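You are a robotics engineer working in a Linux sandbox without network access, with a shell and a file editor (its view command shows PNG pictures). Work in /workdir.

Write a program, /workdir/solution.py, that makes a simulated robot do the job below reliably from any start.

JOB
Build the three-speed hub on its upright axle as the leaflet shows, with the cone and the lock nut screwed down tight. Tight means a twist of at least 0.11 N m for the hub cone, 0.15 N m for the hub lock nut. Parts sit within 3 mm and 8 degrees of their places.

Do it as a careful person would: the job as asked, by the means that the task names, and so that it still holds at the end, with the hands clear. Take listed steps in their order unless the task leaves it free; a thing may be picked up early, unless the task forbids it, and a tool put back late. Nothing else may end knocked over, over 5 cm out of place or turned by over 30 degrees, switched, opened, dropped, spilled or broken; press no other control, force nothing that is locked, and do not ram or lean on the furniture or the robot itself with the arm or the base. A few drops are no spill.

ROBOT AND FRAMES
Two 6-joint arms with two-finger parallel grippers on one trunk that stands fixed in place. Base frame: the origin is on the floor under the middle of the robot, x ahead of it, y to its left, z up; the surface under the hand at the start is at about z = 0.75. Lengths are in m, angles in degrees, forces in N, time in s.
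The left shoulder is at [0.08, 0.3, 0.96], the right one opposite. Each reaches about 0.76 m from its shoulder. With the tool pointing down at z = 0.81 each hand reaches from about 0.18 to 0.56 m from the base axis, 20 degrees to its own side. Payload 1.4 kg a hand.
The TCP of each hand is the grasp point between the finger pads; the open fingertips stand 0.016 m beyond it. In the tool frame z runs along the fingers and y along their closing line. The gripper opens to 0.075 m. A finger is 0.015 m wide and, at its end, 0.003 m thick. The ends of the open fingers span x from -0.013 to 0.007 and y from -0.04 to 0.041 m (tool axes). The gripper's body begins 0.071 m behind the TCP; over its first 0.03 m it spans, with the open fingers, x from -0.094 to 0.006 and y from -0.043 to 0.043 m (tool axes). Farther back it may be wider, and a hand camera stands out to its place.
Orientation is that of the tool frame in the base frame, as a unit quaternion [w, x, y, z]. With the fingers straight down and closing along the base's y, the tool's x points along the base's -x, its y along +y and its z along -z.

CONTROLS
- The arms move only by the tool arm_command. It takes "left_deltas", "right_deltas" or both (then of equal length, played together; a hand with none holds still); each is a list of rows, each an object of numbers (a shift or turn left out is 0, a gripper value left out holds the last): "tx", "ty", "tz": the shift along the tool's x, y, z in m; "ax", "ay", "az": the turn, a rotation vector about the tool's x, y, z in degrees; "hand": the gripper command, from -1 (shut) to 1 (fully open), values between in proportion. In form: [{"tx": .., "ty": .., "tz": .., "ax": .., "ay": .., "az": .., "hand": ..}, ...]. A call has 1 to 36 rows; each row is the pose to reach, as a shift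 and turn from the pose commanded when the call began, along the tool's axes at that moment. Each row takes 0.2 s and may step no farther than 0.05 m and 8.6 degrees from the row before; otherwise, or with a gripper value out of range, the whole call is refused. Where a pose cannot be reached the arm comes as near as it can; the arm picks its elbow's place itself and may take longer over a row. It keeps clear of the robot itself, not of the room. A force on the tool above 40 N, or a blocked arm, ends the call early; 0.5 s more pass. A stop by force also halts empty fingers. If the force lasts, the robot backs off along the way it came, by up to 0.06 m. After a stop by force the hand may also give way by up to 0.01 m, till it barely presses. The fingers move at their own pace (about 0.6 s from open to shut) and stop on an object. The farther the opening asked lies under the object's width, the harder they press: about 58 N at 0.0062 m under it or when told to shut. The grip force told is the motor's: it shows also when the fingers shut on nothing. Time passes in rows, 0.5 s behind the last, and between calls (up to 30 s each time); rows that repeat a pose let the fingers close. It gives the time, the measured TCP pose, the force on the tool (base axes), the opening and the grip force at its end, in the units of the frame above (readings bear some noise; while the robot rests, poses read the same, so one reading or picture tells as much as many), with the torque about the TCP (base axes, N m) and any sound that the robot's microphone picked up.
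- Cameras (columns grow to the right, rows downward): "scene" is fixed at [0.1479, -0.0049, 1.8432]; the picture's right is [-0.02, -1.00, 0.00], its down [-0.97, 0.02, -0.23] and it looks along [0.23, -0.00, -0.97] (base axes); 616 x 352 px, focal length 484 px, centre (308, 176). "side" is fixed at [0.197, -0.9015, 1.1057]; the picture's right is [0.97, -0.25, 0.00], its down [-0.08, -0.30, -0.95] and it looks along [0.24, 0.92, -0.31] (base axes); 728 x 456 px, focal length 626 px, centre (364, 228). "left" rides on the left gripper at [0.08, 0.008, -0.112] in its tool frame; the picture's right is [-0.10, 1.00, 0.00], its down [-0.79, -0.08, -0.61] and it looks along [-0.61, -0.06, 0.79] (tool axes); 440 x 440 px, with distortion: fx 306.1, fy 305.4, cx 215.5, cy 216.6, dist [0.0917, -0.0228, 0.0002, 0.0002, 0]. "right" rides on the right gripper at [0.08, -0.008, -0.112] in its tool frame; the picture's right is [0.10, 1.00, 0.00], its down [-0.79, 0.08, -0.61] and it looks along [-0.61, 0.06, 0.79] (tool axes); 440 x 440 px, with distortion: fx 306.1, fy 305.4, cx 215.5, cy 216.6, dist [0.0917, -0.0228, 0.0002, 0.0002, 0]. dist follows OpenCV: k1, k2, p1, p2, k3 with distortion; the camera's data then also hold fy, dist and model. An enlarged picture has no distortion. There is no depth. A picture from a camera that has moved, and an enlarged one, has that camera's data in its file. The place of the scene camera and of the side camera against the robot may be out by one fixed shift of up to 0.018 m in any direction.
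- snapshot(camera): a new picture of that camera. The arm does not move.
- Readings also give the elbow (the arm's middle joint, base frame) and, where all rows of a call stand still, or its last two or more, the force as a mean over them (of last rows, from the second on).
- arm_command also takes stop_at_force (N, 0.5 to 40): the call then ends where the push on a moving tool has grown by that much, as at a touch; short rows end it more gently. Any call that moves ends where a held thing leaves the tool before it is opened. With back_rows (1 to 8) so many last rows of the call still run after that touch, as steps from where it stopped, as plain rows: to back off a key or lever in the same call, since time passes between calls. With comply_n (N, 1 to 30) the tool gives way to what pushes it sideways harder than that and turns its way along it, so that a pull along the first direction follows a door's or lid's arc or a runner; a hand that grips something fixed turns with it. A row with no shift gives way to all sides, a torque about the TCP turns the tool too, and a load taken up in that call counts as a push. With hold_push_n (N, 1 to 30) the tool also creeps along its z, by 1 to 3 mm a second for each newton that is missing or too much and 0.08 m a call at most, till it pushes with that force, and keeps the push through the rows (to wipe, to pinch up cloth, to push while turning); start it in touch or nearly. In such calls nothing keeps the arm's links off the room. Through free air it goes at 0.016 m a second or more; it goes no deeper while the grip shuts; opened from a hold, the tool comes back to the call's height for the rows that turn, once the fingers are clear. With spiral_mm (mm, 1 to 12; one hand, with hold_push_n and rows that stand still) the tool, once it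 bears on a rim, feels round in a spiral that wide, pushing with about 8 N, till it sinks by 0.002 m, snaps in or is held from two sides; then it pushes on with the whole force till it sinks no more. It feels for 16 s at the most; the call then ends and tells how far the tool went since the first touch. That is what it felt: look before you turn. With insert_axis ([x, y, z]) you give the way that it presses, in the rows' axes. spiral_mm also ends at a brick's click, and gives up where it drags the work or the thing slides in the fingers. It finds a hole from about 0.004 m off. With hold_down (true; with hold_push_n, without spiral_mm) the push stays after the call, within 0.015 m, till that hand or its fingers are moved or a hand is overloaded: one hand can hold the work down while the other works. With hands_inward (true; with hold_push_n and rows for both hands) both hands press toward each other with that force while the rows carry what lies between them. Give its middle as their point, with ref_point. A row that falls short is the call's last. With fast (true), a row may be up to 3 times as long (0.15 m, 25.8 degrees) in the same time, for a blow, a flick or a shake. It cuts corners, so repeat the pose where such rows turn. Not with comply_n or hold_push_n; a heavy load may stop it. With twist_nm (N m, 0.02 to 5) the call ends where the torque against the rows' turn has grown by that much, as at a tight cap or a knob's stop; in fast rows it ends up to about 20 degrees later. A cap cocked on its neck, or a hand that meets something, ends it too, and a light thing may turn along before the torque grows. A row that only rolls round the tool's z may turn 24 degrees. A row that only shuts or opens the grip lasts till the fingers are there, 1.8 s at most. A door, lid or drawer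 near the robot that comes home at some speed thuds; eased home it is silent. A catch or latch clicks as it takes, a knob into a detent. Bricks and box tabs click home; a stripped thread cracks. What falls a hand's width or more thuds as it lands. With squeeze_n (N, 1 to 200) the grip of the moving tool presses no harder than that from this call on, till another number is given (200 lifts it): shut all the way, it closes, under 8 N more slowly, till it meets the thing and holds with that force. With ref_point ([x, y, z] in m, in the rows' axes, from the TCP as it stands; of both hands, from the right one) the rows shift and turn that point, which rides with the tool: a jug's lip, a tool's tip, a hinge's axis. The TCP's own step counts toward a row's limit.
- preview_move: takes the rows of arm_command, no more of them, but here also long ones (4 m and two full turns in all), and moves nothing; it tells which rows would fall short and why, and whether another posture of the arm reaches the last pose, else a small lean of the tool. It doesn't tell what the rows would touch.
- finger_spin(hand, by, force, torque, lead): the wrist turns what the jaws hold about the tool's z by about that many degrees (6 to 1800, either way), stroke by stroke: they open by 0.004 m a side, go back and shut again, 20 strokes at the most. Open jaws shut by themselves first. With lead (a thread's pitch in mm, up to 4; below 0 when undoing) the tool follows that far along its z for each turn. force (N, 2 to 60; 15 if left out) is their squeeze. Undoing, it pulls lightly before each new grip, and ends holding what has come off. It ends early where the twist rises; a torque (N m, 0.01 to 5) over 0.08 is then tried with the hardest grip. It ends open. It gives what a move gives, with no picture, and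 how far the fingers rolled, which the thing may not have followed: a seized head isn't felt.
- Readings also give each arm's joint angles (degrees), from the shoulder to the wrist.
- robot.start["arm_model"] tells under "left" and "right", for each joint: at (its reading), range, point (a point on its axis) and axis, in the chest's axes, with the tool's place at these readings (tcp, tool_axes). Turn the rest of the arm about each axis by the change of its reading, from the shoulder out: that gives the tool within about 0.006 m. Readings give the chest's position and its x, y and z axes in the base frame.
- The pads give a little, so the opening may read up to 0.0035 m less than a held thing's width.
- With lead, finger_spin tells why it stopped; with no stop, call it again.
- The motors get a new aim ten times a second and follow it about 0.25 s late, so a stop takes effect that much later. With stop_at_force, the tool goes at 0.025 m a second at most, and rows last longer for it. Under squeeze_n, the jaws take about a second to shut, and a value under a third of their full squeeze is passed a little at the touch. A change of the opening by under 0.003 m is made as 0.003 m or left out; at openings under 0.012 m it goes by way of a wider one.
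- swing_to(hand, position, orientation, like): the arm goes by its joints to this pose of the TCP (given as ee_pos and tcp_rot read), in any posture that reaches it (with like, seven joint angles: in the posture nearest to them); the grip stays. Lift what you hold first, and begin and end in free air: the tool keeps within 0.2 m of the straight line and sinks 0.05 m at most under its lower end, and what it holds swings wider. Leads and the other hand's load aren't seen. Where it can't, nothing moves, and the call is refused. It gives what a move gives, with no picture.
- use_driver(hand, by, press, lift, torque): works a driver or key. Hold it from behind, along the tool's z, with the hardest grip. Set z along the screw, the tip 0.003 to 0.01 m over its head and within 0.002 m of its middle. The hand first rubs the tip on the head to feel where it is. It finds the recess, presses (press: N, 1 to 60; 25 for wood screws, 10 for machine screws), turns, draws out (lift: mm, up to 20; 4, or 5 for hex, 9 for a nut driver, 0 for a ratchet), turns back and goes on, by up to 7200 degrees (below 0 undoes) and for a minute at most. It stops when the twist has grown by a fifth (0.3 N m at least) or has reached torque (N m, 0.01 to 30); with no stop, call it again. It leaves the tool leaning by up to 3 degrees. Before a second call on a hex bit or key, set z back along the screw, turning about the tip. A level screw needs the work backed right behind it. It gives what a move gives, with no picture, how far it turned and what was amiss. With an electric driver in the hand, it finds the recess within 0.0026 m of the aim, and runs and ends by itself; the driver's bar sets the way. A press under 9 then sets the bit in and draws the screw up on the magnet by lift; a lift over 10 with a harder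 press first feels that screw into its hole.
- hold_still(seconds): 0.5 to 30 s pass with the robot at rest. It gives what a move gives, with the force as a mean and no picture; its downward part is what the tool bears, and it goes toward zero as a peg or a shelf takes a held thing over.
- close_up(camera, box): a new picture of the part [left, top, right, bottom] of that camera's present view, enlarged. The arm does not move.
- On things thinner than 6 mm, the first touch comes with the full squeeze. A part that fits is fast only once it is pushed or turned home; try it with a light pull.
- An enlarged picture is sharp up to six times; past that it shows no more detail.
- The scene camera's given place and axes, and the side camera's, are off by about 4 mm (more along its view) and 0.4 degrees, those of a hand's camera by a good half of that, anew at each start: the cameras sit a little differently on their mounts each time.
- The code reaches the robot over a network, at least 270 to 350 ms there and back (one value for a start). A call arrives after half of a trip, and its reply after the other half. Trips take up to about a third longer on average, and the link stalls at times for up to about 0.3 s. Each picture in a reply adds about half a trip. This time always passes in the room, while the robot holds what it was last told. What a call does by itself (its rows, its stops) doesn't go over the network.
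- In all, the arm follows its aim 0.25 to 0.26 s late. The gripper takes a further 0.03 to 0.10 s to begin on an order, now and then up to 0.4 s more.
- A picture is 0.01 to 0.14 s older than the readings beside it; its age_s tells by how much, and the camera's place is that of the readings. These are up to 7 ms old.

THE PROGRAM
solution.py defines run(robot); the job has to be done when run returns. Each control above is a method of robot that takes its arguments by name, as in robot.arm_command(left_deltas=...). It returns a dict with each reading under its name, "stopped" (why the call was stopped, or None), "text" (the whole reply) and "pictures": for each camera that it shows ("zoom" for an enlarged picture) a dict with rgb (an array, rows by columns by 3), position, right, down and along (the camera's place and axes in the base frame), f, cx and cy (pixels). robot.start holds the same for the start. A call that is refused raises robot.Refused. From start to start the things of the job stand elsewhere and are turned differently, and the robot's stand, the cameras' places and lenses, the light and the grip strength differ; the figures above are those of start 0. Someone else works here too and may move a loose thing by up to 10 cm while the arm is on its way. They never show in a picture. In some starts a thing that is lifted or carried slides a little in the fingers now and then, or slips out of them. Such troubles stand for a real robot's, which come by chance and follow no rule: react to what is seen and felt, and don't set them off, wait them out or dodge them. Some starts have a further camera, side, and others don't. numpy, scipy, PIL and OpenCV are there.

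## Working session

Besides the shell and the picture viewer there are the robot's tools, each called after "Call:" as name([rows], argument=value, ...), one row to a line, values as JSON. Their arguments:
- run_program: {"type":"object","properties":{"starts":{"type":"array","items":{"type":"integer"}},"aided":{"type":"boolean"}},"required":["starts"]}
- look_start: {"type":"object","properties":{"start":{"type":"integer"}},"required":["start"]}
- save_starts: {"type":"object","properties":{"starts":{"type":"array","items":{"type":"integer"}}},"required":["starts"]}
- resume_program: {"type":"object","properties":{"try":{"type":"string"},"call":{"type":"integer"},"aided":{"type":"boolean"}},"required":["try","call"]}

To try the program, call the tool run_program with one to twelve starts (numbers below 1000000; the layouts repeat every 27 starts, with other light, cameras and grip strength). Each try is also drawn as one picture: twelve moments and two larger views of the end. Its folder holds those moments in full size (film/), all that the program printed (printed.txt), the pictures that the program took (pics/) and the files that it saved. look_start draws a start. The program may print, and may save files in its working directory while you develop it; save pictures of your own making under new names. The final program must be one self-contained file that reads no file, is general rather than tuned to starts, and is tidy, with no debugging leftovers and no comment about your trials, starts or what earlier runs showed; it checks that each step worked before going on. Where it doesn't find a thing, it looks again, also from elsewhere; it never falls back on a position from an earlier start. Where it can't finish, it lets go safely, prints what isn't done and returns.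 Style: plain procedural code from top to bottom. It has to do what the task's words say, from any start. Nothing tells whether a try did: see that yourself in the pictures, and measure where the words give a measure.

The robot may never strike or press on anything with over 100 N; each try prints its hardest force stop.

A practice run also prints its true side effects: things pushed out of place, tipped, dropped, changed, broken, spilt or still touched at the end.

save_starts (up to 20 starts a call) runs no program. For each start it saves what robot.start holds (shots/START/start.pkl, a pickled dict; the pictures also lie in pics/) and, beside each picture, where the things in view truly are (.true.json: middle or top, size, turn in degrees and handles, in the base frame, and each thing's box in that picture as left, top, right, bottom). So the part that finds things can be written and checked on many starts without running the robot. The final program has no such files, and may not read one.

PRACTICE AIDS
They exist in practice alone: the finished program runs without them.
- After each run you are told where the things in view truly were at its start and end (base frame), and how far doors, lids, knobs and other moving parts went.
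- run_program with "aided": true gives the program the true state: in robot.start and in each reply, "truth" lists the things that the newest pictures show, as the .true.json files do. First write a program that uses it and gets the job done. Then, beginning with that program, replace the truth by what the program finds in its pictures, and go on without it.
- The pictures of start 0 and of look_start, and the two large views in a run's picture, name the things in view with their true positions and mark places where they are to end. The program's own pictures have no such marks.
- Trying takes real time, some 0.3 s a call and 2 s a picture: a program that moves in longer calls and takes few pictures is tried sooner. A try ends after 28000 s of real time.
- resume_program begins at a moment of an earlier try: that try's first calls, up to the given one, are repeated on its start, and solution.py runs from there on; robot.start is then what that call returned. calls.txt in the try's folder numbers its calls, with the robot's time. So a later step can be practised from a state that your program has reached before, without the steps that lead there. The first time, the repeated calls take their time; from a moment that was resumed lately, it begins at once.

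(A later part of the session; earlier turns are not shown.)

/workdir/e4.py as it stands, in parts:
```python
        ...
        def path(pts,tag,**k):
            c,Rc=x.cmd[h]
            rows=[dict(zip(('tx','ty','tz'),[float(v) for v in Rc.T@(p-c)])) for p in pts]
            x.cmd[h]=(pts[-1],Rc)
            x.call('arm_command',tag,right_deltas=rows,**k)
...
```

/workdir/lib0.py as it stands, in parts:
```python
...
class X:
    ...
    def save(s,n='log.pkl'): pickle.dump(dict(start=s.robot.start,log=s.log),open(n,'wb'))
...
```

View /workdir/runs/072_start525/film.png

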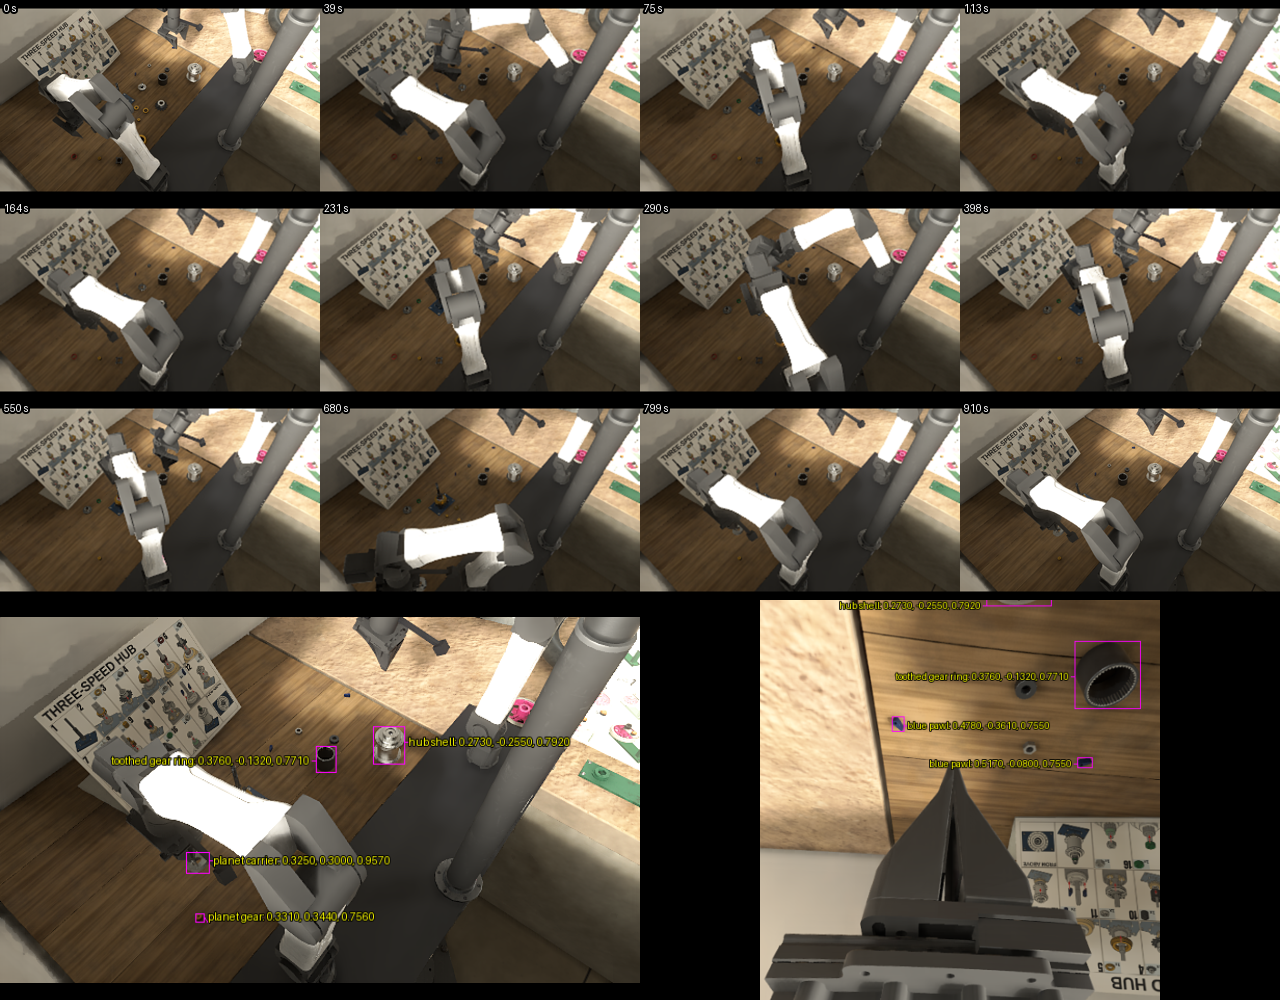

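```bash
cd /workdir && wc -l runs/072_start525/calls.txt && ls runs/072_start525/pics | grep png | wc -l && ls runs/072_start525/film && awk '{print}' runs/072_start525/calls.txt | cut -c1-200 | sed -n '1,5p' && grep -n "" runs/072_start525/calls.txt | cut -c1-170 | tail -220 | head -120
```

```text
580 runs/072_start525/calls.txt
218
00_0s.png
01_39s.png
02_75s.png
03_113s.png
04_164s.png
05_231s.png
06_290s.png
07_398s.png
08_550s.png
09_680s.png
10_799s.png
11_910s.png
1 1.1 s swing_to
2 2.9 s arm_command
3 4.0 s swing_to
4 5.2 s swing_to
5 7.0 s arm_command
361:361 525.1 s close_up
362:362 528.1 s arm_command
363:363 533.9 s arm_command
364:364 534.2 s close_up
365:365 535.9 s arm_command
366:366 537.1 s arm_command
367:367 537.5 s close_up
368:368 539.3 s arm_command
369:369 540.9 s arm_command
370:370 541.3 s close_up
371:371 548.0 s arm_command
372:372 548.4 s close_up
373:373 549.1 s close_up
374:374 549.6 s close_up
375:375 552.4 s arm_command
376:376 554.7 s arm_command
377:377 555.0 s close_up
378:378 555.5 s close_up
379:379 557.1 s arm_command
380:380 558.2 s arm_command
381:381 559.2 s arm_command
382:382 561.3 s arm_command
383:383 562.9 s arm_command
384:384 563.3 s close_up
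385:385 563.8 s close_up
386:386 566.6 s arm_command
387:387 568.9 s arm_command
388:388 569.2 s close_up
389:389 569.7 s close_up
390:390 572.4 s arm_command
391:391 574.7 s arm_command
392:392 575.0 s close_up
393:393 575.6 s close_up
394:394 577.1 s arm_command
395:395 578.2 s arm_command
396:396 579.2 s arm_command
397:397 580.5 s arm_command
398:398 581.6 s arm_command
399:399 582.6 s arm_command
400:400 583.7 s arm_command
401:401 585.1 s arm_command
402:402 586.5 s arm_command
403:403 590.1 s arm_command
404:404 591.9 s arm_command
405:405 592.2 s close_up
406:406 592.9 s close_up
407:407 594.0 s close_up
408:408 598.9 s arm_command
409:409 599.9 s swing_to
410:410 601.3 s arm_command
411:411 605.0 s arm_command
412:412 605.4 s close_up
413:413 607.3 s arm_command
414:414 608.4 s arm_command
415:415 610.2 s arm_command
416:416 611.2 s arm_command
417:417 612.3 s arm_command
418:418 612.6 s close_up
419:419 614.1 s arm_command
420:420 614.4 s close_up
421:421 616.9 s arm_command
422:422 619.1 s arm_command
423:423 620.7 s arm_command
424:424 621.8 s swing_to
425:425 627.1 s arm_command
426:426 628.1 s swing_to
427:427 629.9 s arm_command
428:428 632.0 s arm_command
429:429 632.3 s snapshot
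430:430 634.9 s arm_command
431:431 635.2 s snapshot
432:432 635.9 s close_up
433:433 639.6 s arm_command
434:434 640.6 s swing_to
435:435 643.2 s arm_command
436:436 643.5 s snapshot
437:437 646.3 s arm_command
438:438 646.6 s snapshot
439:439 649.3 s arm_command
440:440 650.3 s swing_to
441:441 652.8 s arm_command
442:442 653.1 s snapshot
443:443 655.8 s arm_command
444:444 656.8 s swing_to
445:445 659.1 s arm_command
446:446 659.5 s snapshot
447:447 661.9 s arm_command
448:448 663.0 s swing_to
449:449 665.7 s arm_command
450:450 666.0 s snapshot
451:451 669.3 s arm_command
452:452 669.6 s snapshot
453:453 672.3 s arm_command
454:454 673.3 s swing_to
455:455 676.0 s arm_command
456:456 676.4 s snapshot
457:457 680.3 s arm_command
458:458 680.6 s snapshot
459:459 683.6 s arm_command
460:460 684.6 s swing_to
461:461 688.2 s arm_command
462:462 688.5 s snapshot
463:463 692.2 s arm_command
464:464 693.2 s swing_to
465:465 696.0 s arm_command
466:466 696.3 s snapshot
467:467 696.9 s close_up
468:468 703.1 s arm_command
469:469 704.2 s swing_to
470:470 706.3 s arm_command
471:471 706.6 s snapshot
472:472 710.5 s arm_command
473:473 710.8 s snapshot
474:474 714.3 s arm_command
475:475 715.3 s swing_to
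476:476 718.3 s arm_command
477:477 718.6 s snapshot
478:478 721.0 s arm_command
479:479 721.3 s snapshot
480:480 724.0 s arm_command
```

```bash
cd /workdir && grep -n "slipped" solution.py && ls src && cat ed.py | head -40 && cat fin.py | head -40
```

```text
680:        raise Lost(part, "slipped out of the fingers")
a_geom.py
b_parts.py
c_vision.py
d_arm.py
e_room.py
f_survey.py
g_search.py
h_plan.py
i_handle.py
k_main.py
def sub(path, old, new):
    p='/workdir/src/'+path; s=open(p).read()
    assert s.count(old)==1, (path, s.count(old), old[:60])
    open(p,'w').write(s.replace(old,new))
def func(path, name, new):
    import re
    p='/workdir/src/'+path; s=open(p).read()
    m=re.search(r'^def %s\(.*?(?=^\S|\Z)'%name, s, re.S|re.M); assert m, name
    m=re.search(r'^def %s\(.*?\n(?:(?:[ \t].*)?\n)*'%name, s, re.M)
    tail='\n\n' if s[m.end():].strip() else ''
    open(p,'w').write(s[:m.start()]+(new.strip('\n')+'\n'+tail if new.strip() else '')+s[m.end():])
import glob,re,ast,sys
src='\n\n'.join(open(f).read().strip('\n')+'\n' for f in sorted(glob.glob('/workdir/src/*.py')))
src=re.sub(r'^ *note\(.*\n','',src,flags=re.M)
src=re.sub(r'\n{4,}','\n\n\n',src)
out=sys.argv[1] if len(sys.argv)>1 else '/workdir/final.py'
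open(out,'w').write(src)
tree=ast.parse(src)
loads=[n.id for n in ast.walk(tree) if isinstance(n,ast.Name) and isinstance(n.ctx,ast.Load)]
attrs={n.attr for n in ast.walk(tree) if isinstance(n,ast.Attribute) and isinstance(n.ctx,ast.Load)}
for n in tree.body:
    names=[n.name] if isinstance(n,(ast.FunctionDef,ast.ClassDef)) else [t.id for x in n.targets for t in ast.walk(x) if isinstance(t,ast.Name)] if isinstance(n,ast.Assign) else [a.asname or a.name for a in n.names] if isinstance(n,(ast.Import,ast.ImportFrom)) else []
    for k in names:
        if k not in loads and k!='run': print('unused global',k)
    if isinstance(n,ast.FunctionDef):
        L={m.id for m in ast.walk(n) if isinstance(m,ast.Name) and isinstance(m.ctx,ast.Load)}
        S={m.id for m in ast.walk(n) if isinstance(m,ast.Name) and isinstance(m.ctx,ast.Store)}|{a.arg for m in ast.walk(n) if isinstance(m,ast.arguments) for a in m.args}
        for k in S-L-{'_'}: print('unused local',k,'in',n.name)
for n in ast.walk(tree):
    if isinstance(n,ast.Call) and getattr(n.func,'id','')=='SimpleNamespace':
        for k in n.keywords:
            if k.arg and k.arg not in attrs: print('unused field',k.arg)
print(len(src.split('\n')),'lines; longest',max(map(len,src.split('\n'))), 'note' in loads)
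```

```bash
cd /workdir && ls runs/072_start525/pics | grep png | awk -F_ '{print}' | tail -75 | head -40; sed -n 600,760p solution.py
```

```text
391_zoom.png
404_zoom.png
405_zoom.png
406_zoom.png
409_zoom.png
412_zoom.png
415_zoom.png
417_zoom.png
418_zoom.png
419_zoom.png
423_zoom.png
424_zoom.png
430_zoom.png
431_zoom.png
434_zoom.png
435_zoom.png
438_zoom.png
439_zoom.png
452_zoom.png
453_zoom.png
454_zoom.png
459_zoom.png
466_zoom.png
468_zoom.png
477_right.png
479_right.png
480_zoom.png
485_left.png
487_left.png
491_right.png
495_left.png
499_right.png
501_right.png
505_left.png
508_left.png
512_right.png
516_left.png
517_zoom.png
521_right.png
523_right.png
    T[:3, :3], T[:3, 3] = R @ arm.home[:3, :3], R @ arm.home[:3, 3] + t
    return T, np.c_[np.cross(axes, T[:3, 3] - np.array(points)), axes].T


def room_left(arm, joints):
    """How many degrees the joints are from the nearest limit or from a straight elbow."""
    return min((joints - arm.limits[:, 0]).min(), (arm.limits[:, 1] - joints).min(), joints[2] - 22)


def solve_joints(arm, T, joints=None):
    """Joint angles for a tool pose, and their room to the limits (below 0: out of reach)."""
    joints = np.r_[bearing(arm, T[:3, 3]), arm.rest[1:]] if joints is None else joints.copy()
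    scale = np.r_[np.full(3, 0.005), np.ones(3)]
    for _ in range(25):
        now, slopes = forward(arm, joints)
        error = np.r_[T[:3, 3] - now[:3, 3], cv2.Rodrigues(T[:3, :3] @ now[:3, :3].T)[0].ravel()] * scale
        if np.abs(error).max() < 2e-5:
            return joints, room_left(arm, joints)
        slopes = slopes * scale[:, None]
        step = np.degrees(slopes.T @ np.linalg.solve(slopes @ slopes.T + 1e-5 * np.eye(6), error))
        joints += step * min(1, 25 / np.abs(step).max())
    return joints, -90.0


def bend(arm, joints, flaws):
    """How far the joints truly are from their readings: fixed offsets and the sag under the arm's weight."""
    T, slopes = forward(arm, joints)
    levers = slopes[2] + np.cross(slopes[3:].T, T[:3, :3] @ (-35, 0, -90))[:, 2]
    return flaws[:6] - flaws[6:8] @ SAG * levers


def end_flaws(arm, flaws):
    return pose(arm.points[0] + flaws[8:11], (*flaws[11:13], 0)) @ pose(-arm.points[0]), pose(flaws[13:16], flaws[16:])


def flawed_pose(arm, joints, flaws):
    base, hand = end_flaws(arm, flaws)
    return base @ forward(arm, joints + bend(arm, joints, flaws))[0] @ hand


def true_pose(arm, read):
    return flawed_pose(arm, solve_joints(arm, read)[0], arm.flaws)


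def command_for(arm, T, near=None):
    """The pose to command so that the tool truly gets to T, with its joint angles and their room to the limits."""
    base, hand = end_flaws(arm, arm.flaws)
    joints, spare = solve_joints(arm, inverse(base) @ T @ inverse(hand), near)
    told = joints - bend(arm, joints - bend(arm, joints, arm.flaws), arm.flaws)
    return forward(arm, told)[0], joints, min(spare, room_left(arm, told))


def reaches(arm, T, margin=3.0):
    return command_for(arm, T)[2] >= margin


def stretch(arm, T):
    """By how many degrees the elbow is straighter at a pose than is good: nearly stretched, the arm steers badly."""
    return max(0.0, 62 - command_for(arm, T)[1][2])


def bearing(arm, point):
    return heading(np.subtract(point[:2], arm.points[0, :2]))


def extent(arm, point):
    return np.linalg.norm(np.subtract(point[:2], arm.points[0, :2]))


def take_readings(arm, reply):
    w, x, y, z = reply[arm.side + "_tcp_rot"]
    arm.read = pose(np.multiply(reply[arm.side + "_ee_pos"], 1000), Rotation.from_quat([x, y, z, w]).as_rotvec(degrees=True))
    arm.width = reply[arm.side + "_width"] * 1000
    arm.reply = reply


def check_load(arm):
    if arm.held and "left the tool" in (arm.reply["stopped"] or ""):
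        part, arm.held = arm.held, None
        part.pose = tool_now(arm) @ arm.grip
        raise Lost(part, "slipped out of the fingers")


def tool_now(arm):
    return true_pose(arm, arm.read)


def between(arm, A, B, step=30.0, turn=6.0):
    """Poses from A (left out) to B, on an arc round the arm's base."""
    base = pose(arm.points[0])
    angles = bearing(arm, A[:3, 3]), bearing(arm, B[:3, 3])
    first, last = (spin(-angle) @ inverse(base) @ T for angle, T in zip(angles, (A, B)))
    change, swing = difference(last, first), angles[1] - angles[0]
    length = np.hypot(np.linalg.norm(change[:3]), np.radians(swing) * max(extent(arm, A[:3, 3]), extent(arm, B[:3, 3])))
    count = int(np.ceil(max(length / step, (np.linalg.norm(change[3:]) + abs(swing)) / turn, 1)))
    return [base @ spin(angles[0] + swing * share) @ nudged(first, change * share) for share in np.arange(1, count + 1) / count]


def row_to(arm, command):
    step = inverse(arm.command) @ command
    return dict(zip(("tx", "ty", "tz", "ax", "ay", "az"), np.r_[step[:3, 3] / 1000, turn_of(step)].tolist()))


def follow(arm, poses, opening=None, **options):
    """Runs the tool through true poses, a row each. Tells whether it got to the end unstopped."""
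    joints, fingers = None, {} if opening is None else {"hand": float(np.clip(2 * opening / WIDEST - 1, -1, 1))}
    for first in range(0, len(poses), 36):
        rows = []
        for T in poses[first:first + 36]:
            command, joints, _ = command_for(arm, T, joints)
            rows.append({**row_to(arm, command), **fingers})
        try:
            reply = arm.robot.arm_command(**{arm.side + "_deltas": rows}, **options)
        except arm.robot.Refused as refusal:
            raise Trouble(f"the {arm.side} arm refused a move: {refusal}") from refusal
        take_readings(arm, reply)
        arm.opening = arm.opening if opening is None else opening
        if reply["stopped"] or "out of reach" in reply["text"]:
            arm.command, arm.aim, arm.adrift = arm.read, tool_now(arm), True
            check_load(arm)
            return False
        arm.command, arm.aim = command, T
    return True


def meets_body(arm, T):
    """Asks the robot whether its own body would keep the arm from coming down to a pose, with a little to spare."""
    poses = between(arm, arm.aim, raised(T, 130), 120, 30) + [pose((-4, 0, -3)) @ T]
    try:
        text = arm.robot.preview_move(**{arm.side + "_deltas": [row_to(arm, command_for(arm, S)[0]) for S in poses]})["text"]
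    except arm.robot.Refused:
        return False
    return text.split(" (")[0].endswith(f" {len(poses)}") and "other arm" not in text


def move(arm, goal, step=20.0, settle=2, **options):
    return follow(arm, between(arm, arm.aim, goal, step) + [goal] * settle, **options)


def set_fingers(arm, opening, **options):
    follow(arm, [arm.aim] * 2, opening, **options)


def regain_command(arm):
    """Makes the commanded pose known exactly by naming it outright. For free air only."""
    for aim in (arm.aim, raised(tool_now(arm), 6)):
        command = command_for(arm, aim)[0]
        x, y, z, w = Rotation.from_matrix(command[:3, :3]).as_quat().tolist()
        try:
            reply = arm.robot.swing_to(hand=arm.side, position=(command[:3, 3] / 1000).tolist(), orientation=[w, x, y, z],
                                       like=list(arm.reply[arm.side + "_joint angles"]))
        except arm.robot.Refused:
            continue
        take_readings(arm, reply)
        arm.adrift = bool(arm.reply["stopped"])
        arm.command, arm.aim = (arm.read, tool_now(arm)) if arm.adrift else (command, aim)
        return check_load(arm)


# ---------------------------------------------------------------- the hand cameras
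```

```bash
cd /workdir && cat src/k_main.py; wc -l src/*
```

```text
# ---------------------------------------------------------------- the steps of the job

def seat_held_part(job, arm, gates):
    """Lowers the held part onto the hub and lets it go there."""
    part = arm.held
    bring_home(job, arm, gates)
    let_go(arm)
    part.fitted = True
    if part.kind.name not in TWISTS:
        part.pose = upright(seat_of(job, part), SEATS[part.kind.name], part.pose)


def fit_part(job, part, way):
    """Takes a part from the table to its seat."""
    kind, arm, watcher = part.kind, way.arm, other_arm(job, way.arm)
    note("WAY", kind.name, arm.side, way.pitch, way.grip, way.gap, way.yaw, way.cost)
    base, seat, yaw = free_pins(job, kind)[0], None, way.yaw
    if base is not None:
        watch(job, watcher)
        look_at_hub(job, watcher, base, 0, 10)
        turn = base_turn(job, kind, yaw, way.grip)[0]
        if abs(turn) > 12 and kind is PLATE:
            raise Trouble("the planet carrier has turned")
        if abs(turn) > 6 and kind is not PLATE:
            turn_on_axle(job, base, turn)
        turn, seat = base_turn(job, kind, yaw, way.grip)
        yaw -= turn
    part.base, part.seat, part.way = base, seat, SimpleNamespace(arm=arm, pitch=way.pitch, low=yaw, high=yaw)
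    take(job, part, way)
    short = pose(-12 * toward(yaw) * (kind in (PLANET, PAWL)))
    travel(job, arm, short @ over_seat(job, kind, yaw, way.grip, GATES[kind.name][0][0] + 12) @ inverse(arm.grip))
    watch(job, watcher)
    look_in_hand(job, arm)
    seat_held_part(job, arm, GATES[kind.name])


def move_away(job, part):
    """Takes a part from a tight place to a free spot of the table. Tells whether there was a way."""
    pick = choose_rescue(job, part) if job.tried.count("rescue") < 4 else None
    if pick:
        note("RESCUE", part.kind.name, pick.arm.side, pick.pitch, pick.grip, pick.gap, pick.lowest)
        job.tried.append("rescue")
        take(job, part, pick)
        set_aside(job, pick.arm)
        park(job, pick.arm)
    return pick is not None


def rescue(job):
    """Moves a part away from the stand that the growing hub would shut in. Tells whether it has moved one."""
    stuck = [part for part in job.parts if not part.fitted and hemmed_in(job, part)]
    if any(move_away(job, part) for part in stuck):
        return True
    if stuck and "second look" not in job.tried:
        job.tried.append("second look")
        raise Lost(stuck[0], "lies too near the stand")
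    return False


def set_upright(job, part):
    """Stands a tipped part up, or first moves it to where there is room for that."""
    if part.kind.proper is SHELL:
        tilt_up(job, part)
    elif way := choose_turnover(job, part):
        stand_up(job, part, way)
    elif not move_away(job, part):
        raise Lost(part, "lies where no hand can stand it up")


def fetch(job, kind):
    """Brings a part of this kind to the hub or, if no hand can do that well in one go, to a better place on the table."""
    if kind in missing(job) and not lying(job, kind) and job.tried.count("search") < 2:
        job.tried.append("search")
        search(job)
    if tipped := [part for part in job.parts if part.kind.proper]:
        return set_upright(job, tipped[0])
    if rescue(job):
        return
    wanted = ORDER.count(kind) - len(fitted(job, kind))
    parts, berths = sorted(lying(job, kind), key=lambda part: -part.score)[:wanted], {}
    if not parts:
        raise Trouble(f"no {kind.name} is to be seen")
    if any(distance_to(TRUNK[0], part.pose[None, :3, 3]) < 90 for part in parts):
        for arm in job.arms:
            park(job, arm)
    for gap in (FINGER_GAP, 2.5, 1.5):
        ways = [(way, part) for part in parts if (way := choose_way(job, part, part.pose, berths, gap))]
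        way, nearest = min(ways, key=lambda option: option[0].cost, default=(None, None))
        cost = np.inf if way is None else way.cost - 2 * job.tried.count("relay")
        for part in parts if cost > awkward(kind) else ():
            if relay := choose_relay(job, part, berths, gap, cost - 2.5):
                note("RELAY", kind.name, relay.arm.side, relay.pitch, relay.grip, gap, relay.at[:2, 3], cost)
                job.tried += ["relay", relay.spot]
                take(job, part, relay)
                put_down(job, relay.arm, relay.at)
                return park(job, relay.arm)
        if way is not None:
            return fit_part(job, nearest, way)
    raise Lost(parts[0], "lies where no hand can take it")


def find_on_hub(job, part):
    """Measures with both cameras how high a part sits on its axle or pin. Tells whether it is there at all."""
    arms = sorted(job.arms, key=at_post)
    for arm in arms:
        watch(job, arm)
    if part.kind in (PLANET, PAWL):
        look_at_hub(job, arms[-1], part.base, 0, 25)
    if max(look_at_hub(job, arm, part, rise, twist) for arm, rise, twist in zip(arms[::-1], (9, 3), (25, 5))) > 0.5:
        return True
    half = (GATES[part.kind.name][0][0] + 2 - SEATS[part.kind.name]) / 2
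    for arm in arms:
        part.pose = upright(seat_of(job, part), SEATS[part.kind.name] + half, part.pose)
        if look_at_hub(job, arm, part, half + 1.5, 0 if part.kind.period < 60 else 15) > 0.5:
            return True
    if part.kind is PAWL:
        part.pose = raised(part.pose, 1.5 - above_seat(part))
        return any(look_at_hub(job, arm, part, 1.5, 180) > 0.5 for arm in arms)
    return part.kind.name in GUIDES and look_for_perch(job, part)


def askew(job, part):
    """Tells whether a part is perched on the hub, or is a pawl that has swung out from between its stops."""
    turn = wrap(heading(part.pose[:, 0]) - heading(seat_of(job, part)[:, 0]))
    return perched(job, part) or part.kind is PAWL and abs(turn) > 12


def reseat(job, part):
    """Takes hold of a part that hangs above its seat and brings it down. One that sits askew or keeps hanging is taken off."""
    kind = part.kind
    if perched(job, part):
        way = choose_lift_off(job, part)
    else:
        way = part.way if kind in (PLANET, PAWL) else choose_swing(job, part, 0)
    arm, yaws = way.arm, wrap(heading(part.pose[:, 0]) + np.array(kind.grips))
    yaw = yaws[np.abs(wrap(yaws - (way.low + way.high) / 2)).argmin()]
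    straddle(job, way, part, yaw)
    grip_on_axle(arm, part, yaw, way.pitch, 200)
    arm.held, arm.grip, part.fitted = part, inverse(arm.bias @ tool_now(arm)) @ part.pose, False
    arm.hold = inverse(arm.grip) if way.pitch <= PITCHES[-1] else hold_of(kind, yaw - heading(part.pose[:, 0]), PITCHES[-1])
    job.tried.append("reseat")
    if askew(job, part) or job.tried.count("reseat") % 3 == 0:
        raise Trouble(f"the {kind.name} has to come off again")
    watch(job, other_arm(job, arm))
    seat_held_part(job, arm, [gate for gate in GATES[kind.name] if gate[0] < held_height(arm) + 3])


def secure(job, part):
    """Checks a part that has been put on the hub, and works it home if need be. Tells whether it is done."""
    if not find_on_hub(job, part):
        raise Lost(part, "is not on the hub")
    threaded = part.kind.name in TWISTS
    if threaded and above_seat(part) < 8:
        screw_down(job, part)
        if find_on_hub(job, part) and above_seat(part) < 1.2:
            return True
        raise Trouble(f"the {part.kind.name} is tight short of its seat")
    if above_seat(part) < 1.6 and not askew(job, part):
        return True
    note("HUNG", part.kind.name, above_seat(part))
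    reseat(job, part)
    return False


def resting_places(job, arm):
    """Poses on free spots of the table at which the arm can set the held part down, the handiest first."""
    part, yaw, pitch = arm.held, yaw_of(arm.hold), pitch_of(arm.hold)
    for width, most, turns in ((240, 10, (0,)), (380, 40, (0, 45, -45, 90, -90))):
        for spot, turn in product(free_spots(job, part, width, most), turns):
            at = pose((*spot, TABLE), (0, 0, bearing(arm, spot) + turn - yaw)) @ pose((-part.kind.middle, 0, 0))
            if best_grips(job, arm, part, at, pitch, [round(yaw) % 360]):
                yield at


def set_aside(job, arm):
    """Lifts the held part clear and sets it down on a free spot of the table or, failing that, where it was taken from."""
    part = arm.held
    rise = AXLE_TIP + 10 if over_hub(job, held_pose(arm)) else 20
    if held_height(arm) < rise:
        ease(arm)
        move(arm, raised(arm.aim, rise - held_height(arm) + 8), step=8)
    for at in chain(islice(resting_places(job, arm), 12), [part.pose] if part.pose[2, 3] < TABLE + 3 else []):
        make_room(job, arm, raised(at, 25) @ arm.hold)
        if plan_route(job, arm, arm.aim, raised(at, 25) @ arm.hold):
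            return put_down(job, arm, at)
    raise Trouble(f"there is no room to put the {part.kind.name} down")


def back_off(job, arm):
    """Moves the tool a little way up, outward or back, wherever that gives it more room. A held part stays over the table."""
    solids, points = riding_solids(arm), obstacles(job, arm)
    for shift in np.array([(0, 0, 30), (0, 50 * arm.outward, 10), (-40, 0, 10)]):
        start = arm.aim
        if arm.held and shift[:2].any() and not within_table(job, held_pose(arm)[:3, 3] + 2 * shift):
            continue
        gaps = [clearance(job, pose(shift * share) @ start, solids, points) for share in np.linspace(0, 1, 6)]
        if reaches(arm, pose(shift) @ start, 1) and min(gaps) > min(gaps[0], 6) - 1.5:
            move(arm, pose(shift) @ start, step=8, settle=0)


def free_hand(job, arm):
    """Empties a hand without dropping anything, and parks it."""
    if arm.held:
        set_aside(job, arm)
    elif arm.opening == 0 and arm.width > 3:
        ease(arm)
        set_fingers(arm, arm.width + 2 * FINGER_GAP)
    if arm.aim[2, 3] < TABLE + AXLE_TIP + 20 and reaches(arm, raised(arm.aim, 25), 1):
        move(arm, raised(arm.aim, 25), step=8, settle=0)
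    park(job, arm)


def free_hands(job):
    """Frees both hands, the lower one first; one that is hemmed in backs off and waits for the other."""
    waiting = sorted(job.arms, key=lambda arm: arm.aim[2, 3])
    for _ in range(6):
        arm = waiting.pop(0)
        try:
            free_hand(job, arm)
        except Lost:
            raise
        except Trouble:
            back_off(job, arm)
            waiting.append(arm)
        if not waiting:
            return
    raise Trouble("the hands can't get clear")


def look_again(job, part):
    """Looks for a part that got lost: on the hub if it was lost over it, then on the table round there."""
    place = middle_of(part)
    if place[2] > TABLE + 25 and over_hub(job, part.pose, 100) and not part.kind.proper:
        seat = seat_of(job, part)
        part.pose, part.fitted = upright(seat, SEATS[part.kind.name], seat), True
        job.parts.append(part)
        if find_on_hub(job, part):
            return
        job.parts.pop()
    search(job, place)
    search(job)


def build(job, kind):
    """Does one step of the leaflet, setting right what goes wrong on the way. Tells whether it got done."""
    before, job.tried = len(fitted(job, kind)), []
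    lost, upset = None, False
    for _ in range(14):
        try:
            if upset:
                free_hands(job)
                upset = False
            if lost is not None:
                part, lost = lost, None
                look_again(job, part)
            if len(fitted(job, kind)) == before:
                fetch(job, kind)
            elif secure(job, part := next(part for part in fitted(job, kind) if not part.done)):
                part.done = True
                return True
        except Trouble as trouble:
            print(f"Trouble: {trouble}.")
            upset = True
            if isinstance(trouble, Lost):
                lost = trouble.part
                job.parts = [part for part in job.parts if part is not lost]
    return False


def survey(job):
    """Learns the arms' errors, and finds the stand, the table's edges, the leaflet and the parts."""
    calibrate(job)
    for arm in job.arms:
        arm.lookouts = lookouts(arm)
    search(job, mapping=True)
    for arm in job.arms:
        arm.post = find_post(job, arm)
    note("MISSING", [kind.name for kind in missing(job)], len(job.parts), "STAND", job.stand[:2, 3])


def clear_hands(job):
    """Leaves both hands empty and parked. A part that can't be carried off is set down where it is."""
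    for _ in range(3):
        try:
            return free_hands(job)
        except Exception as trouble:
            print(f"Trouble: {trouble}.")
        for arm in job.arms:
            if arm.held:
                with suppress(Trouble):
                    lower(arm, -3, 10)
                    let_go(arm)


def run(robot):
    cv2.setNumThreads(1)
    job = SimpleNamespace(arms=[make_arm(robot, side) for side in ("right", "left")], parts=[], stand=None, sightings=[],
                          tried=[], fixed_points=np.zeros((0, 3)), table=np.zeros((2, 2)), leaflet=(), walls=walls())
    steps = list(ORDER)
    try:
        survey(job)
        note("checkpoint", job, 0)
        while steps and build(job, steps[0]):
            steps.pop(0)
            note("checkpoint", job, len(ORDER) - len(steps))
    except Exception as trouble:
        note("Error", __import__("traceback").format_exc()[-1200:])
        print(f"Trouble: {trouble}.")
    clear_hands(job)
    print("Not done: " + ", ".join(kind.name for kind in steps) + "." if steps else "The hub is built and screwed tight.")
   223 src/a_geom.py
   114 src/b_parts.py
   211 src/c_vision.py
   239 src/d_arm.py
   132 src/e_room.py
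   106 src/f_survey.py
   340 src/g_search.py
   383 src/h_plan.py
   670 src/i_handle.py
   310 src/k_main.py
  2728 total
```

```bash
cd /workdir && python3 - <<'E'
from PIL import Image, ImageDraw
import glob,os
fs=[f'runs/072_start525/pics/{n}.png' for n in ['438_zoom','452_zoom','453_zoom','454_zoom','459_zoom','466_zoom','468_zoom','477_right','480_zoom','485_left','487_left','495_left']]
W=400
im=Image.new('RGB',(4*W,3*W))
for i,f in enumerate(fs):
    p=Image.open(f).convert('RGB'); p.thumbnail((W,W)); d=ImageDraw.Draw(p); d.text((4,4),os.path.basename(f),fill=(255,255,0)); im.paste(p,((i%4)*W,(i//4)*W))
im.save('/tmp/m525.png')
E
grep -n "^def " src/i_handle.py; sed -n 1,200p src/i_handle.py
```

```text
3:def screens_near(job, point, *without):
10:def look_at_part(job, arm, part, reach):
28:def tilt_freedom(kind):
33:def look_in_hand(job, arm):
55:def aim_past(arm, goal, change):
62:def steer(arm, goal, within, tries=3):
75:def home_in(arm, goal, within, aside=4.5):
93:def close_on(job, arm, part, hold, width):
123:def roomy_opening(job, part, way, T):
133:def take(job, part, way):
169:def held_pose(arm):
173:def held_height(arm):
177:def ease(arm):
184:def let_go(arm):
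193:def lower(arm, height, step, guided=0.0, press=12.0):
211:def wiggle(arm, middle, radius, twist=0.0):
219:def work_down(arm, height, step, guided=0.0, near=0.0):
236:def put_down(job, arm, at):
250:def roll_over(arm, ahead):
262:def lower_to_table(arm):
267:def stand_up(job, part, way):
282:def tilt_up(job, part):
312:def find_post(job, arm):
324:def make_room(job, arm, goal):
331:def at_post(arm):
335:def watch(job, arm):
348:def upright(over, height, like):
353:def set_pose(job, part, T):
361:def measure(job, arm, base=None):
399:def line_up(job, arm, height, tolerance, offset=np.zeros(6)):
418:def deepest(job, arm):
429:def thread_on(job, arm, gate, tolerance):
436:def hook_on(job, arm, gate, tolerance):
449:def pass_gate(job, arm, gate, tolerance):
461:def bring_home(job, arm, gates):
474:def turn_by_planets(view, T):
481:def turn_by_gaps(view, T, planets):
498:def look_at_hub(job, arm, part, rise=2.0, twist=5.0):
538:def look_for_perch(job, part):
560:def grip_pose(arm, part, yaw, pitch):
565:def grip_on_axle(arm, part, yaw, pitch, squeeze):
582:def swing(arm, part, pitch, first, last, lead=0.0, **options):
590:def straddle(job, way, part, yaw):
603:def bear_down(arm, depth):
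608:def stroke(job, way, part, first, last, squeeze, lead=0.0, **options):
623:def doorway(way, yaw):
629:def leave_hub(job, way, part, yaw):
635:def turn_on_axle(job, part, angle):
653:def screw_down(job, part):
# ---------------------------------------------------------------- taking a part and letting it go

def screens_near(job, point, *without):
    """The things round a point that may hide it, as (shape, pose); the stand comes last."""
    without += tuple(arm.held for arm in job.arms)
    things = [(part.kind.shape, part.pose) for part in job.parts if all(part is not other for other in without)]
    return [(shape, T) for shape, T in things if np.linalg.norm(T[:2, 3] - point[:2]) < 130] + [(STAND + AXLE, job.stand)]


def look_at_part(job, arm, part, reach):
    """Measures a lying part afresh with the arm's camera."""
    kind = part.kind
    middle = apply(part.pose, (kind.middle, 0, kind.height / 2))
    view = close_up(arm, middle, np.hypot(2 * kind.radius, kind.height) + 2 * reach + 8)
    spread, screens = lying_spread(kind, reach), screens_near(job, middle, part)
    seen, found = locate([view], kind.shape, part.pose, spread, reach, screens, tries=3)
    found *= trust(view, kind, seen) if reach > 5 else 1
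    if reach > 5 and kind.period >= 60:
        turned, better = fit_lying(view, kind, seen, 2, screens)
        if better > max(found + 0.03, 0.5):
            seen, found = turned, better
    note("look", arm, view, kind, seen, found, difference(seen, part.pose))
    if found < (0.3 if np.linalg.norm((seen - part.pose)[:2, 3]) < 5 else 0.42):
        raise Lost(part, "is not where it lay")
    part.pose = pose(seen[:3, 3], (0, 0, heading(seen[:, 0])))


def tilt_freedom(kind):
    """How freely a fit may tilt a held part. The spring's slanted end turns would fake a tilt."""
    return 0.003 if kind is SPRING else 1


def look_in_hand(job, arm):
    """Measures how the held part sits in the fingers, also where it has tipped between them. Returns how far it has moved."""
    kind, tool = arm.held.kind, tool_now(arm)
    middle = apply(tool @ arm.grip, (kind.middle, 0, kind.height / 2))
    view = close_up(arm, middle, np.hypot(2 * kind.radius, kind.height) + 18)
    spread, screens = (2, 2, 2, *[4 * tilt_freedom(kind)] * 2, 4 if kind.period else 0.01), screens_near(job, middle)
    seen, found = locate([view], kind.shape, view.tool @ arm.grip, spread, 5, screens, tries=4)
    if found < 0.45:
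        pivot = inverse(arm.hold) @ pose((kind.grasp, 0, np.mean(kind.band)))
        for tilt in (-8, 8, -16, 16, -24, 24):
            grip = pose(pivot[:3, 3], (0, tilt, 0)) @ pose(-pivot[:3, 3]) @ arm.grip
            tipped, better = locate([view], kind.shape, view.tool @ grip, spread, 8, screens)
            if better > max(found + 0.05, 0.45):
                seen, found = tipped, better
    change = difference(seen, view.tool @ arm.grip)
    note("hand", arm, view, kind, seen, found, change)
    if found < 0.27 or lean_of(arm.hold @ inverse(view.tool) @ seen) > 11:
        raise Trouble(f"the {kind.name} does not sit right in the fingers")
    arm.grip = inverse(view.tool) @ seen
    return change


def aim_past(arm, goal, change):
    """The aim after a change, but no farther past the goal than friction and load can ask: more would push on something."""
    aim = nudged(arm.aim, change)
    past = (aim - goal)[:3, 3]
    return pose(np.r_[past[:2] * min(0, 13 / max(np.hypot(*past[:2]), 1) - 1), max(0, -11 - past[2])]) @ aim


def steer(arm, goal, within, tries=3):
    """Brings the tool to a pose nearby, aiming past it as far as the joints' friction and the load ask."""
    for _ in range(tries):
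        error = difference(goal, tool_now(arm))
        note("+", error[:3].round(1))
        turned = np.abs(error[3:]).max() > 0.6
        if np.hypot(*error[:2]) < within and abs(error[2]) < 1 and not turned:
            break
        if not move(arm, aim_past(arm, goal, error * np.repeat((1, turned), 3)), step=4, settle=0):
            raise Trouble(f"the {arm.side} hand met something")
    note("steer", np.round(difference(goal, tool_now(arm)), 1))


def home_in(arm, goal, within, aside=4.5):
    """Brings the tool exactly to a pose nearby. It comes from above and from the left, so that friction and play repeat."""
    for _ in range(4):
        error = difference(goal, tool_now(arm))
        shares = (1 if np.abs(error[:3]).max() > 1.5 else 0.6, np.abs(error[3:]).max() > 0.6)
        aim = aim_past(arm, goal, error * np.repeat(shares, 3))
        way = [pose(left * toward(yaw_of(aim) + 90) + up * UP) @ aim
               for left, up in ((aside, 10), (aside, 10), (0.45 * aside, 8), (0, 6), (0, 4), (0, 2))]
        way = [T for T in way if reaches(arm, T, 0.5)] + [aim]
        if not follow(arm, between(arm, arm.aim, way[0], 12)[:-1] + way):
            raise Trouble(f"the {arm.side} hand met something")
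        error = difference(goal, tool_now(arm))
        note("+", error[:3].round(1))
        if np.hypot(*error[:2]) < within and abs(error[2]) < max(1.3, within) and np.abs(error[3:]).max() < 0.9:
            break
    note("steer", error.round(1))


def close_on(job, arm, part, hold, width):
    """Brings the fingers exactly round a lying part and shuts them; higher up, if they catch something wider below.

    Returns the hold that they have got.
    """
    opening = arm.opening
    for _ in range(3):
        for allowed in (1.3, 1.3, 2, 2, 2.5, 3.5):
            steer(arm, part.pose @ hold, 0.9)
            if np.abs(difference(part.pose @ hold, tool_now(arm))[:3]).max() > 2:
                home_in(arm, part.pose @ hold, 1.2, 0)
            look_at_part(job, arm, part, 3)
            off = np.abs(difference(part.pose @ hold, tool_now(arm))[:3]).max()
            if off < allowed:
                break
        if off > 3.5:
            raise Trouble(f"the fingers can't get round the {part.kind.name}")
        set_fingers(arm, 0)
        note("width", arm.width, arm.reply[arm.side + "_grasp_force"])
        excess = arm.width - width
        if (-7 if part.kind.proper else -4.5) < excess < 2.5:
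            return hold
        set_fingers(arm, opening)
        if excess < 0:
            break
        hold = raised(hold, 1.2)
        move(arm, raised(arm.aim, 5), settle=0)
    raise Lost(part, "was missed by the fingers")


def roomy_opening(job, part, way, T):
    """The opening with which the fingers come down to pose T: wider than they need, where there is room for that."""
    points = obstacles(job, way.arm, part, parking_pose(other_arm(job, way.arm)))
    for gap in (8, 6):
        opening = min(width_of(part.kind, way.grip) + 2 * gap, WIDEST)
        if min(clearance(job, raised(T, up), gripper_solids(opening), points, floor=False) for up in (0, 15, 40)) > gap:
            return opening
    return width_of(part.kind, way.grip) + 2 * way.gap


def take(job, part, way):
    """Picks a part up from the table."""
    arm, kind = way.arm, part.kind
    hold, width = hold_of(kind, way.grip, way.pitch, way.lowest), width_of(kind, way.grip)
    job.tried += [(arm.side, way.pitch), failure := failed_pick(arm, part.pose, way.pitch)]
    above = kind.height - kind.band[0] + 12
    make_room(job, arm, raised(part.pose @ hold, above))
    set_fingers(arm, roomy_opening(job, part, way, part.pose @ hold), squeeze_n=15 if way.lowest else 200)
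    travel(job, arm, raised(part.pose @ hold, above))
    planned = part.pose
    look_at_part(job, arm, part, 15)
    turn = heading(part.pose[:, 0]) - heading(planned[:, 0])
    if kind.period >= 60 and abs(wrap(turn, kind.period)) > 15:
        raise Trouble(f"the {kind.name} lies otherwise than thought")
    if kind.period:
        part.pose = part.pose @ spin(wrap(turn, kind.period) - turn)
    hover = raised(part.pose @ hold, above - 5)
    steer(arm, hover, 1.5, 2)
    if np.abs(difference(hover, tool_now(arm))[:3]).max() > 2.5:
        home_in(arm, hover, 1.5, 0)
    if not move(arm, raised(arm.aim, 6 - above), step=7, settle=0):
        raise Trouble(f"the fingers met something on their way to the {kind.name}")
    try:
        arm.hold = close_on(job, arm, part, hold, width)
    except Trouble:
        part.pose = planned
        raise
    arm.held, arm.grip, arm.bias = part, inverse(tool_now(arm)) @ part.pose, np.eye(4)
    arm.grip[1, 3] = inverse(hold)[1, 3]
    job.tried.remove(failure)
    for rise in (24, 14, 14):
        if held_height(arm) < 11 and not move(arm, raised(arm.aim, rise), step=8, settle=1):
            raise Trouble(f"the {kind.name} did not come up")
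    look_in_hand(job, arm)


def held_pose(arm):
    return arm.bias @ tool_now(arm) @ arm.grip


def held_height(arm):
    return held_pose(arm)[2, 3] - TABLE


def ease(arm):
    """Takes back what the tool is aimed below its place, so that it does not spring down when it comes free."""
    pressed = tool_now(arm)[2, 3] - arm.aim[2, 3]
    if pressed > 4:
        move(arm, raised(arm.aim, pressed - 2), settle=0)


def let_go(arm):
    """Opens the fingers a little and lifts them off the part."""
    ease(arm)
    part = arm.held
    part.pose, arm.held = held_pose(arm), None
    set_fingers(arm, arm.width + 1 + 2 * FINGER_GAP)
    move(arm, raised(tool_now(arm), part.kind.height - part.kind.band[0] + 12), step=8, settle=0)


def lower(arm, height, step, guided=0.0, press=12.0):
    """Lowers the held part to a height, kept on its line for the first guided millimetres. Tells whether it got there.

    Where the part catches, the tool is aimed past it by press millimetres at the most.
    """
    line = held_pose(arm)
    slack = press - max(0, tool_now(arm)[2, 3] - arm.aim[2, 3])
    while (left := held_height(arm) - height) > 0.7 and slack > 0:
```

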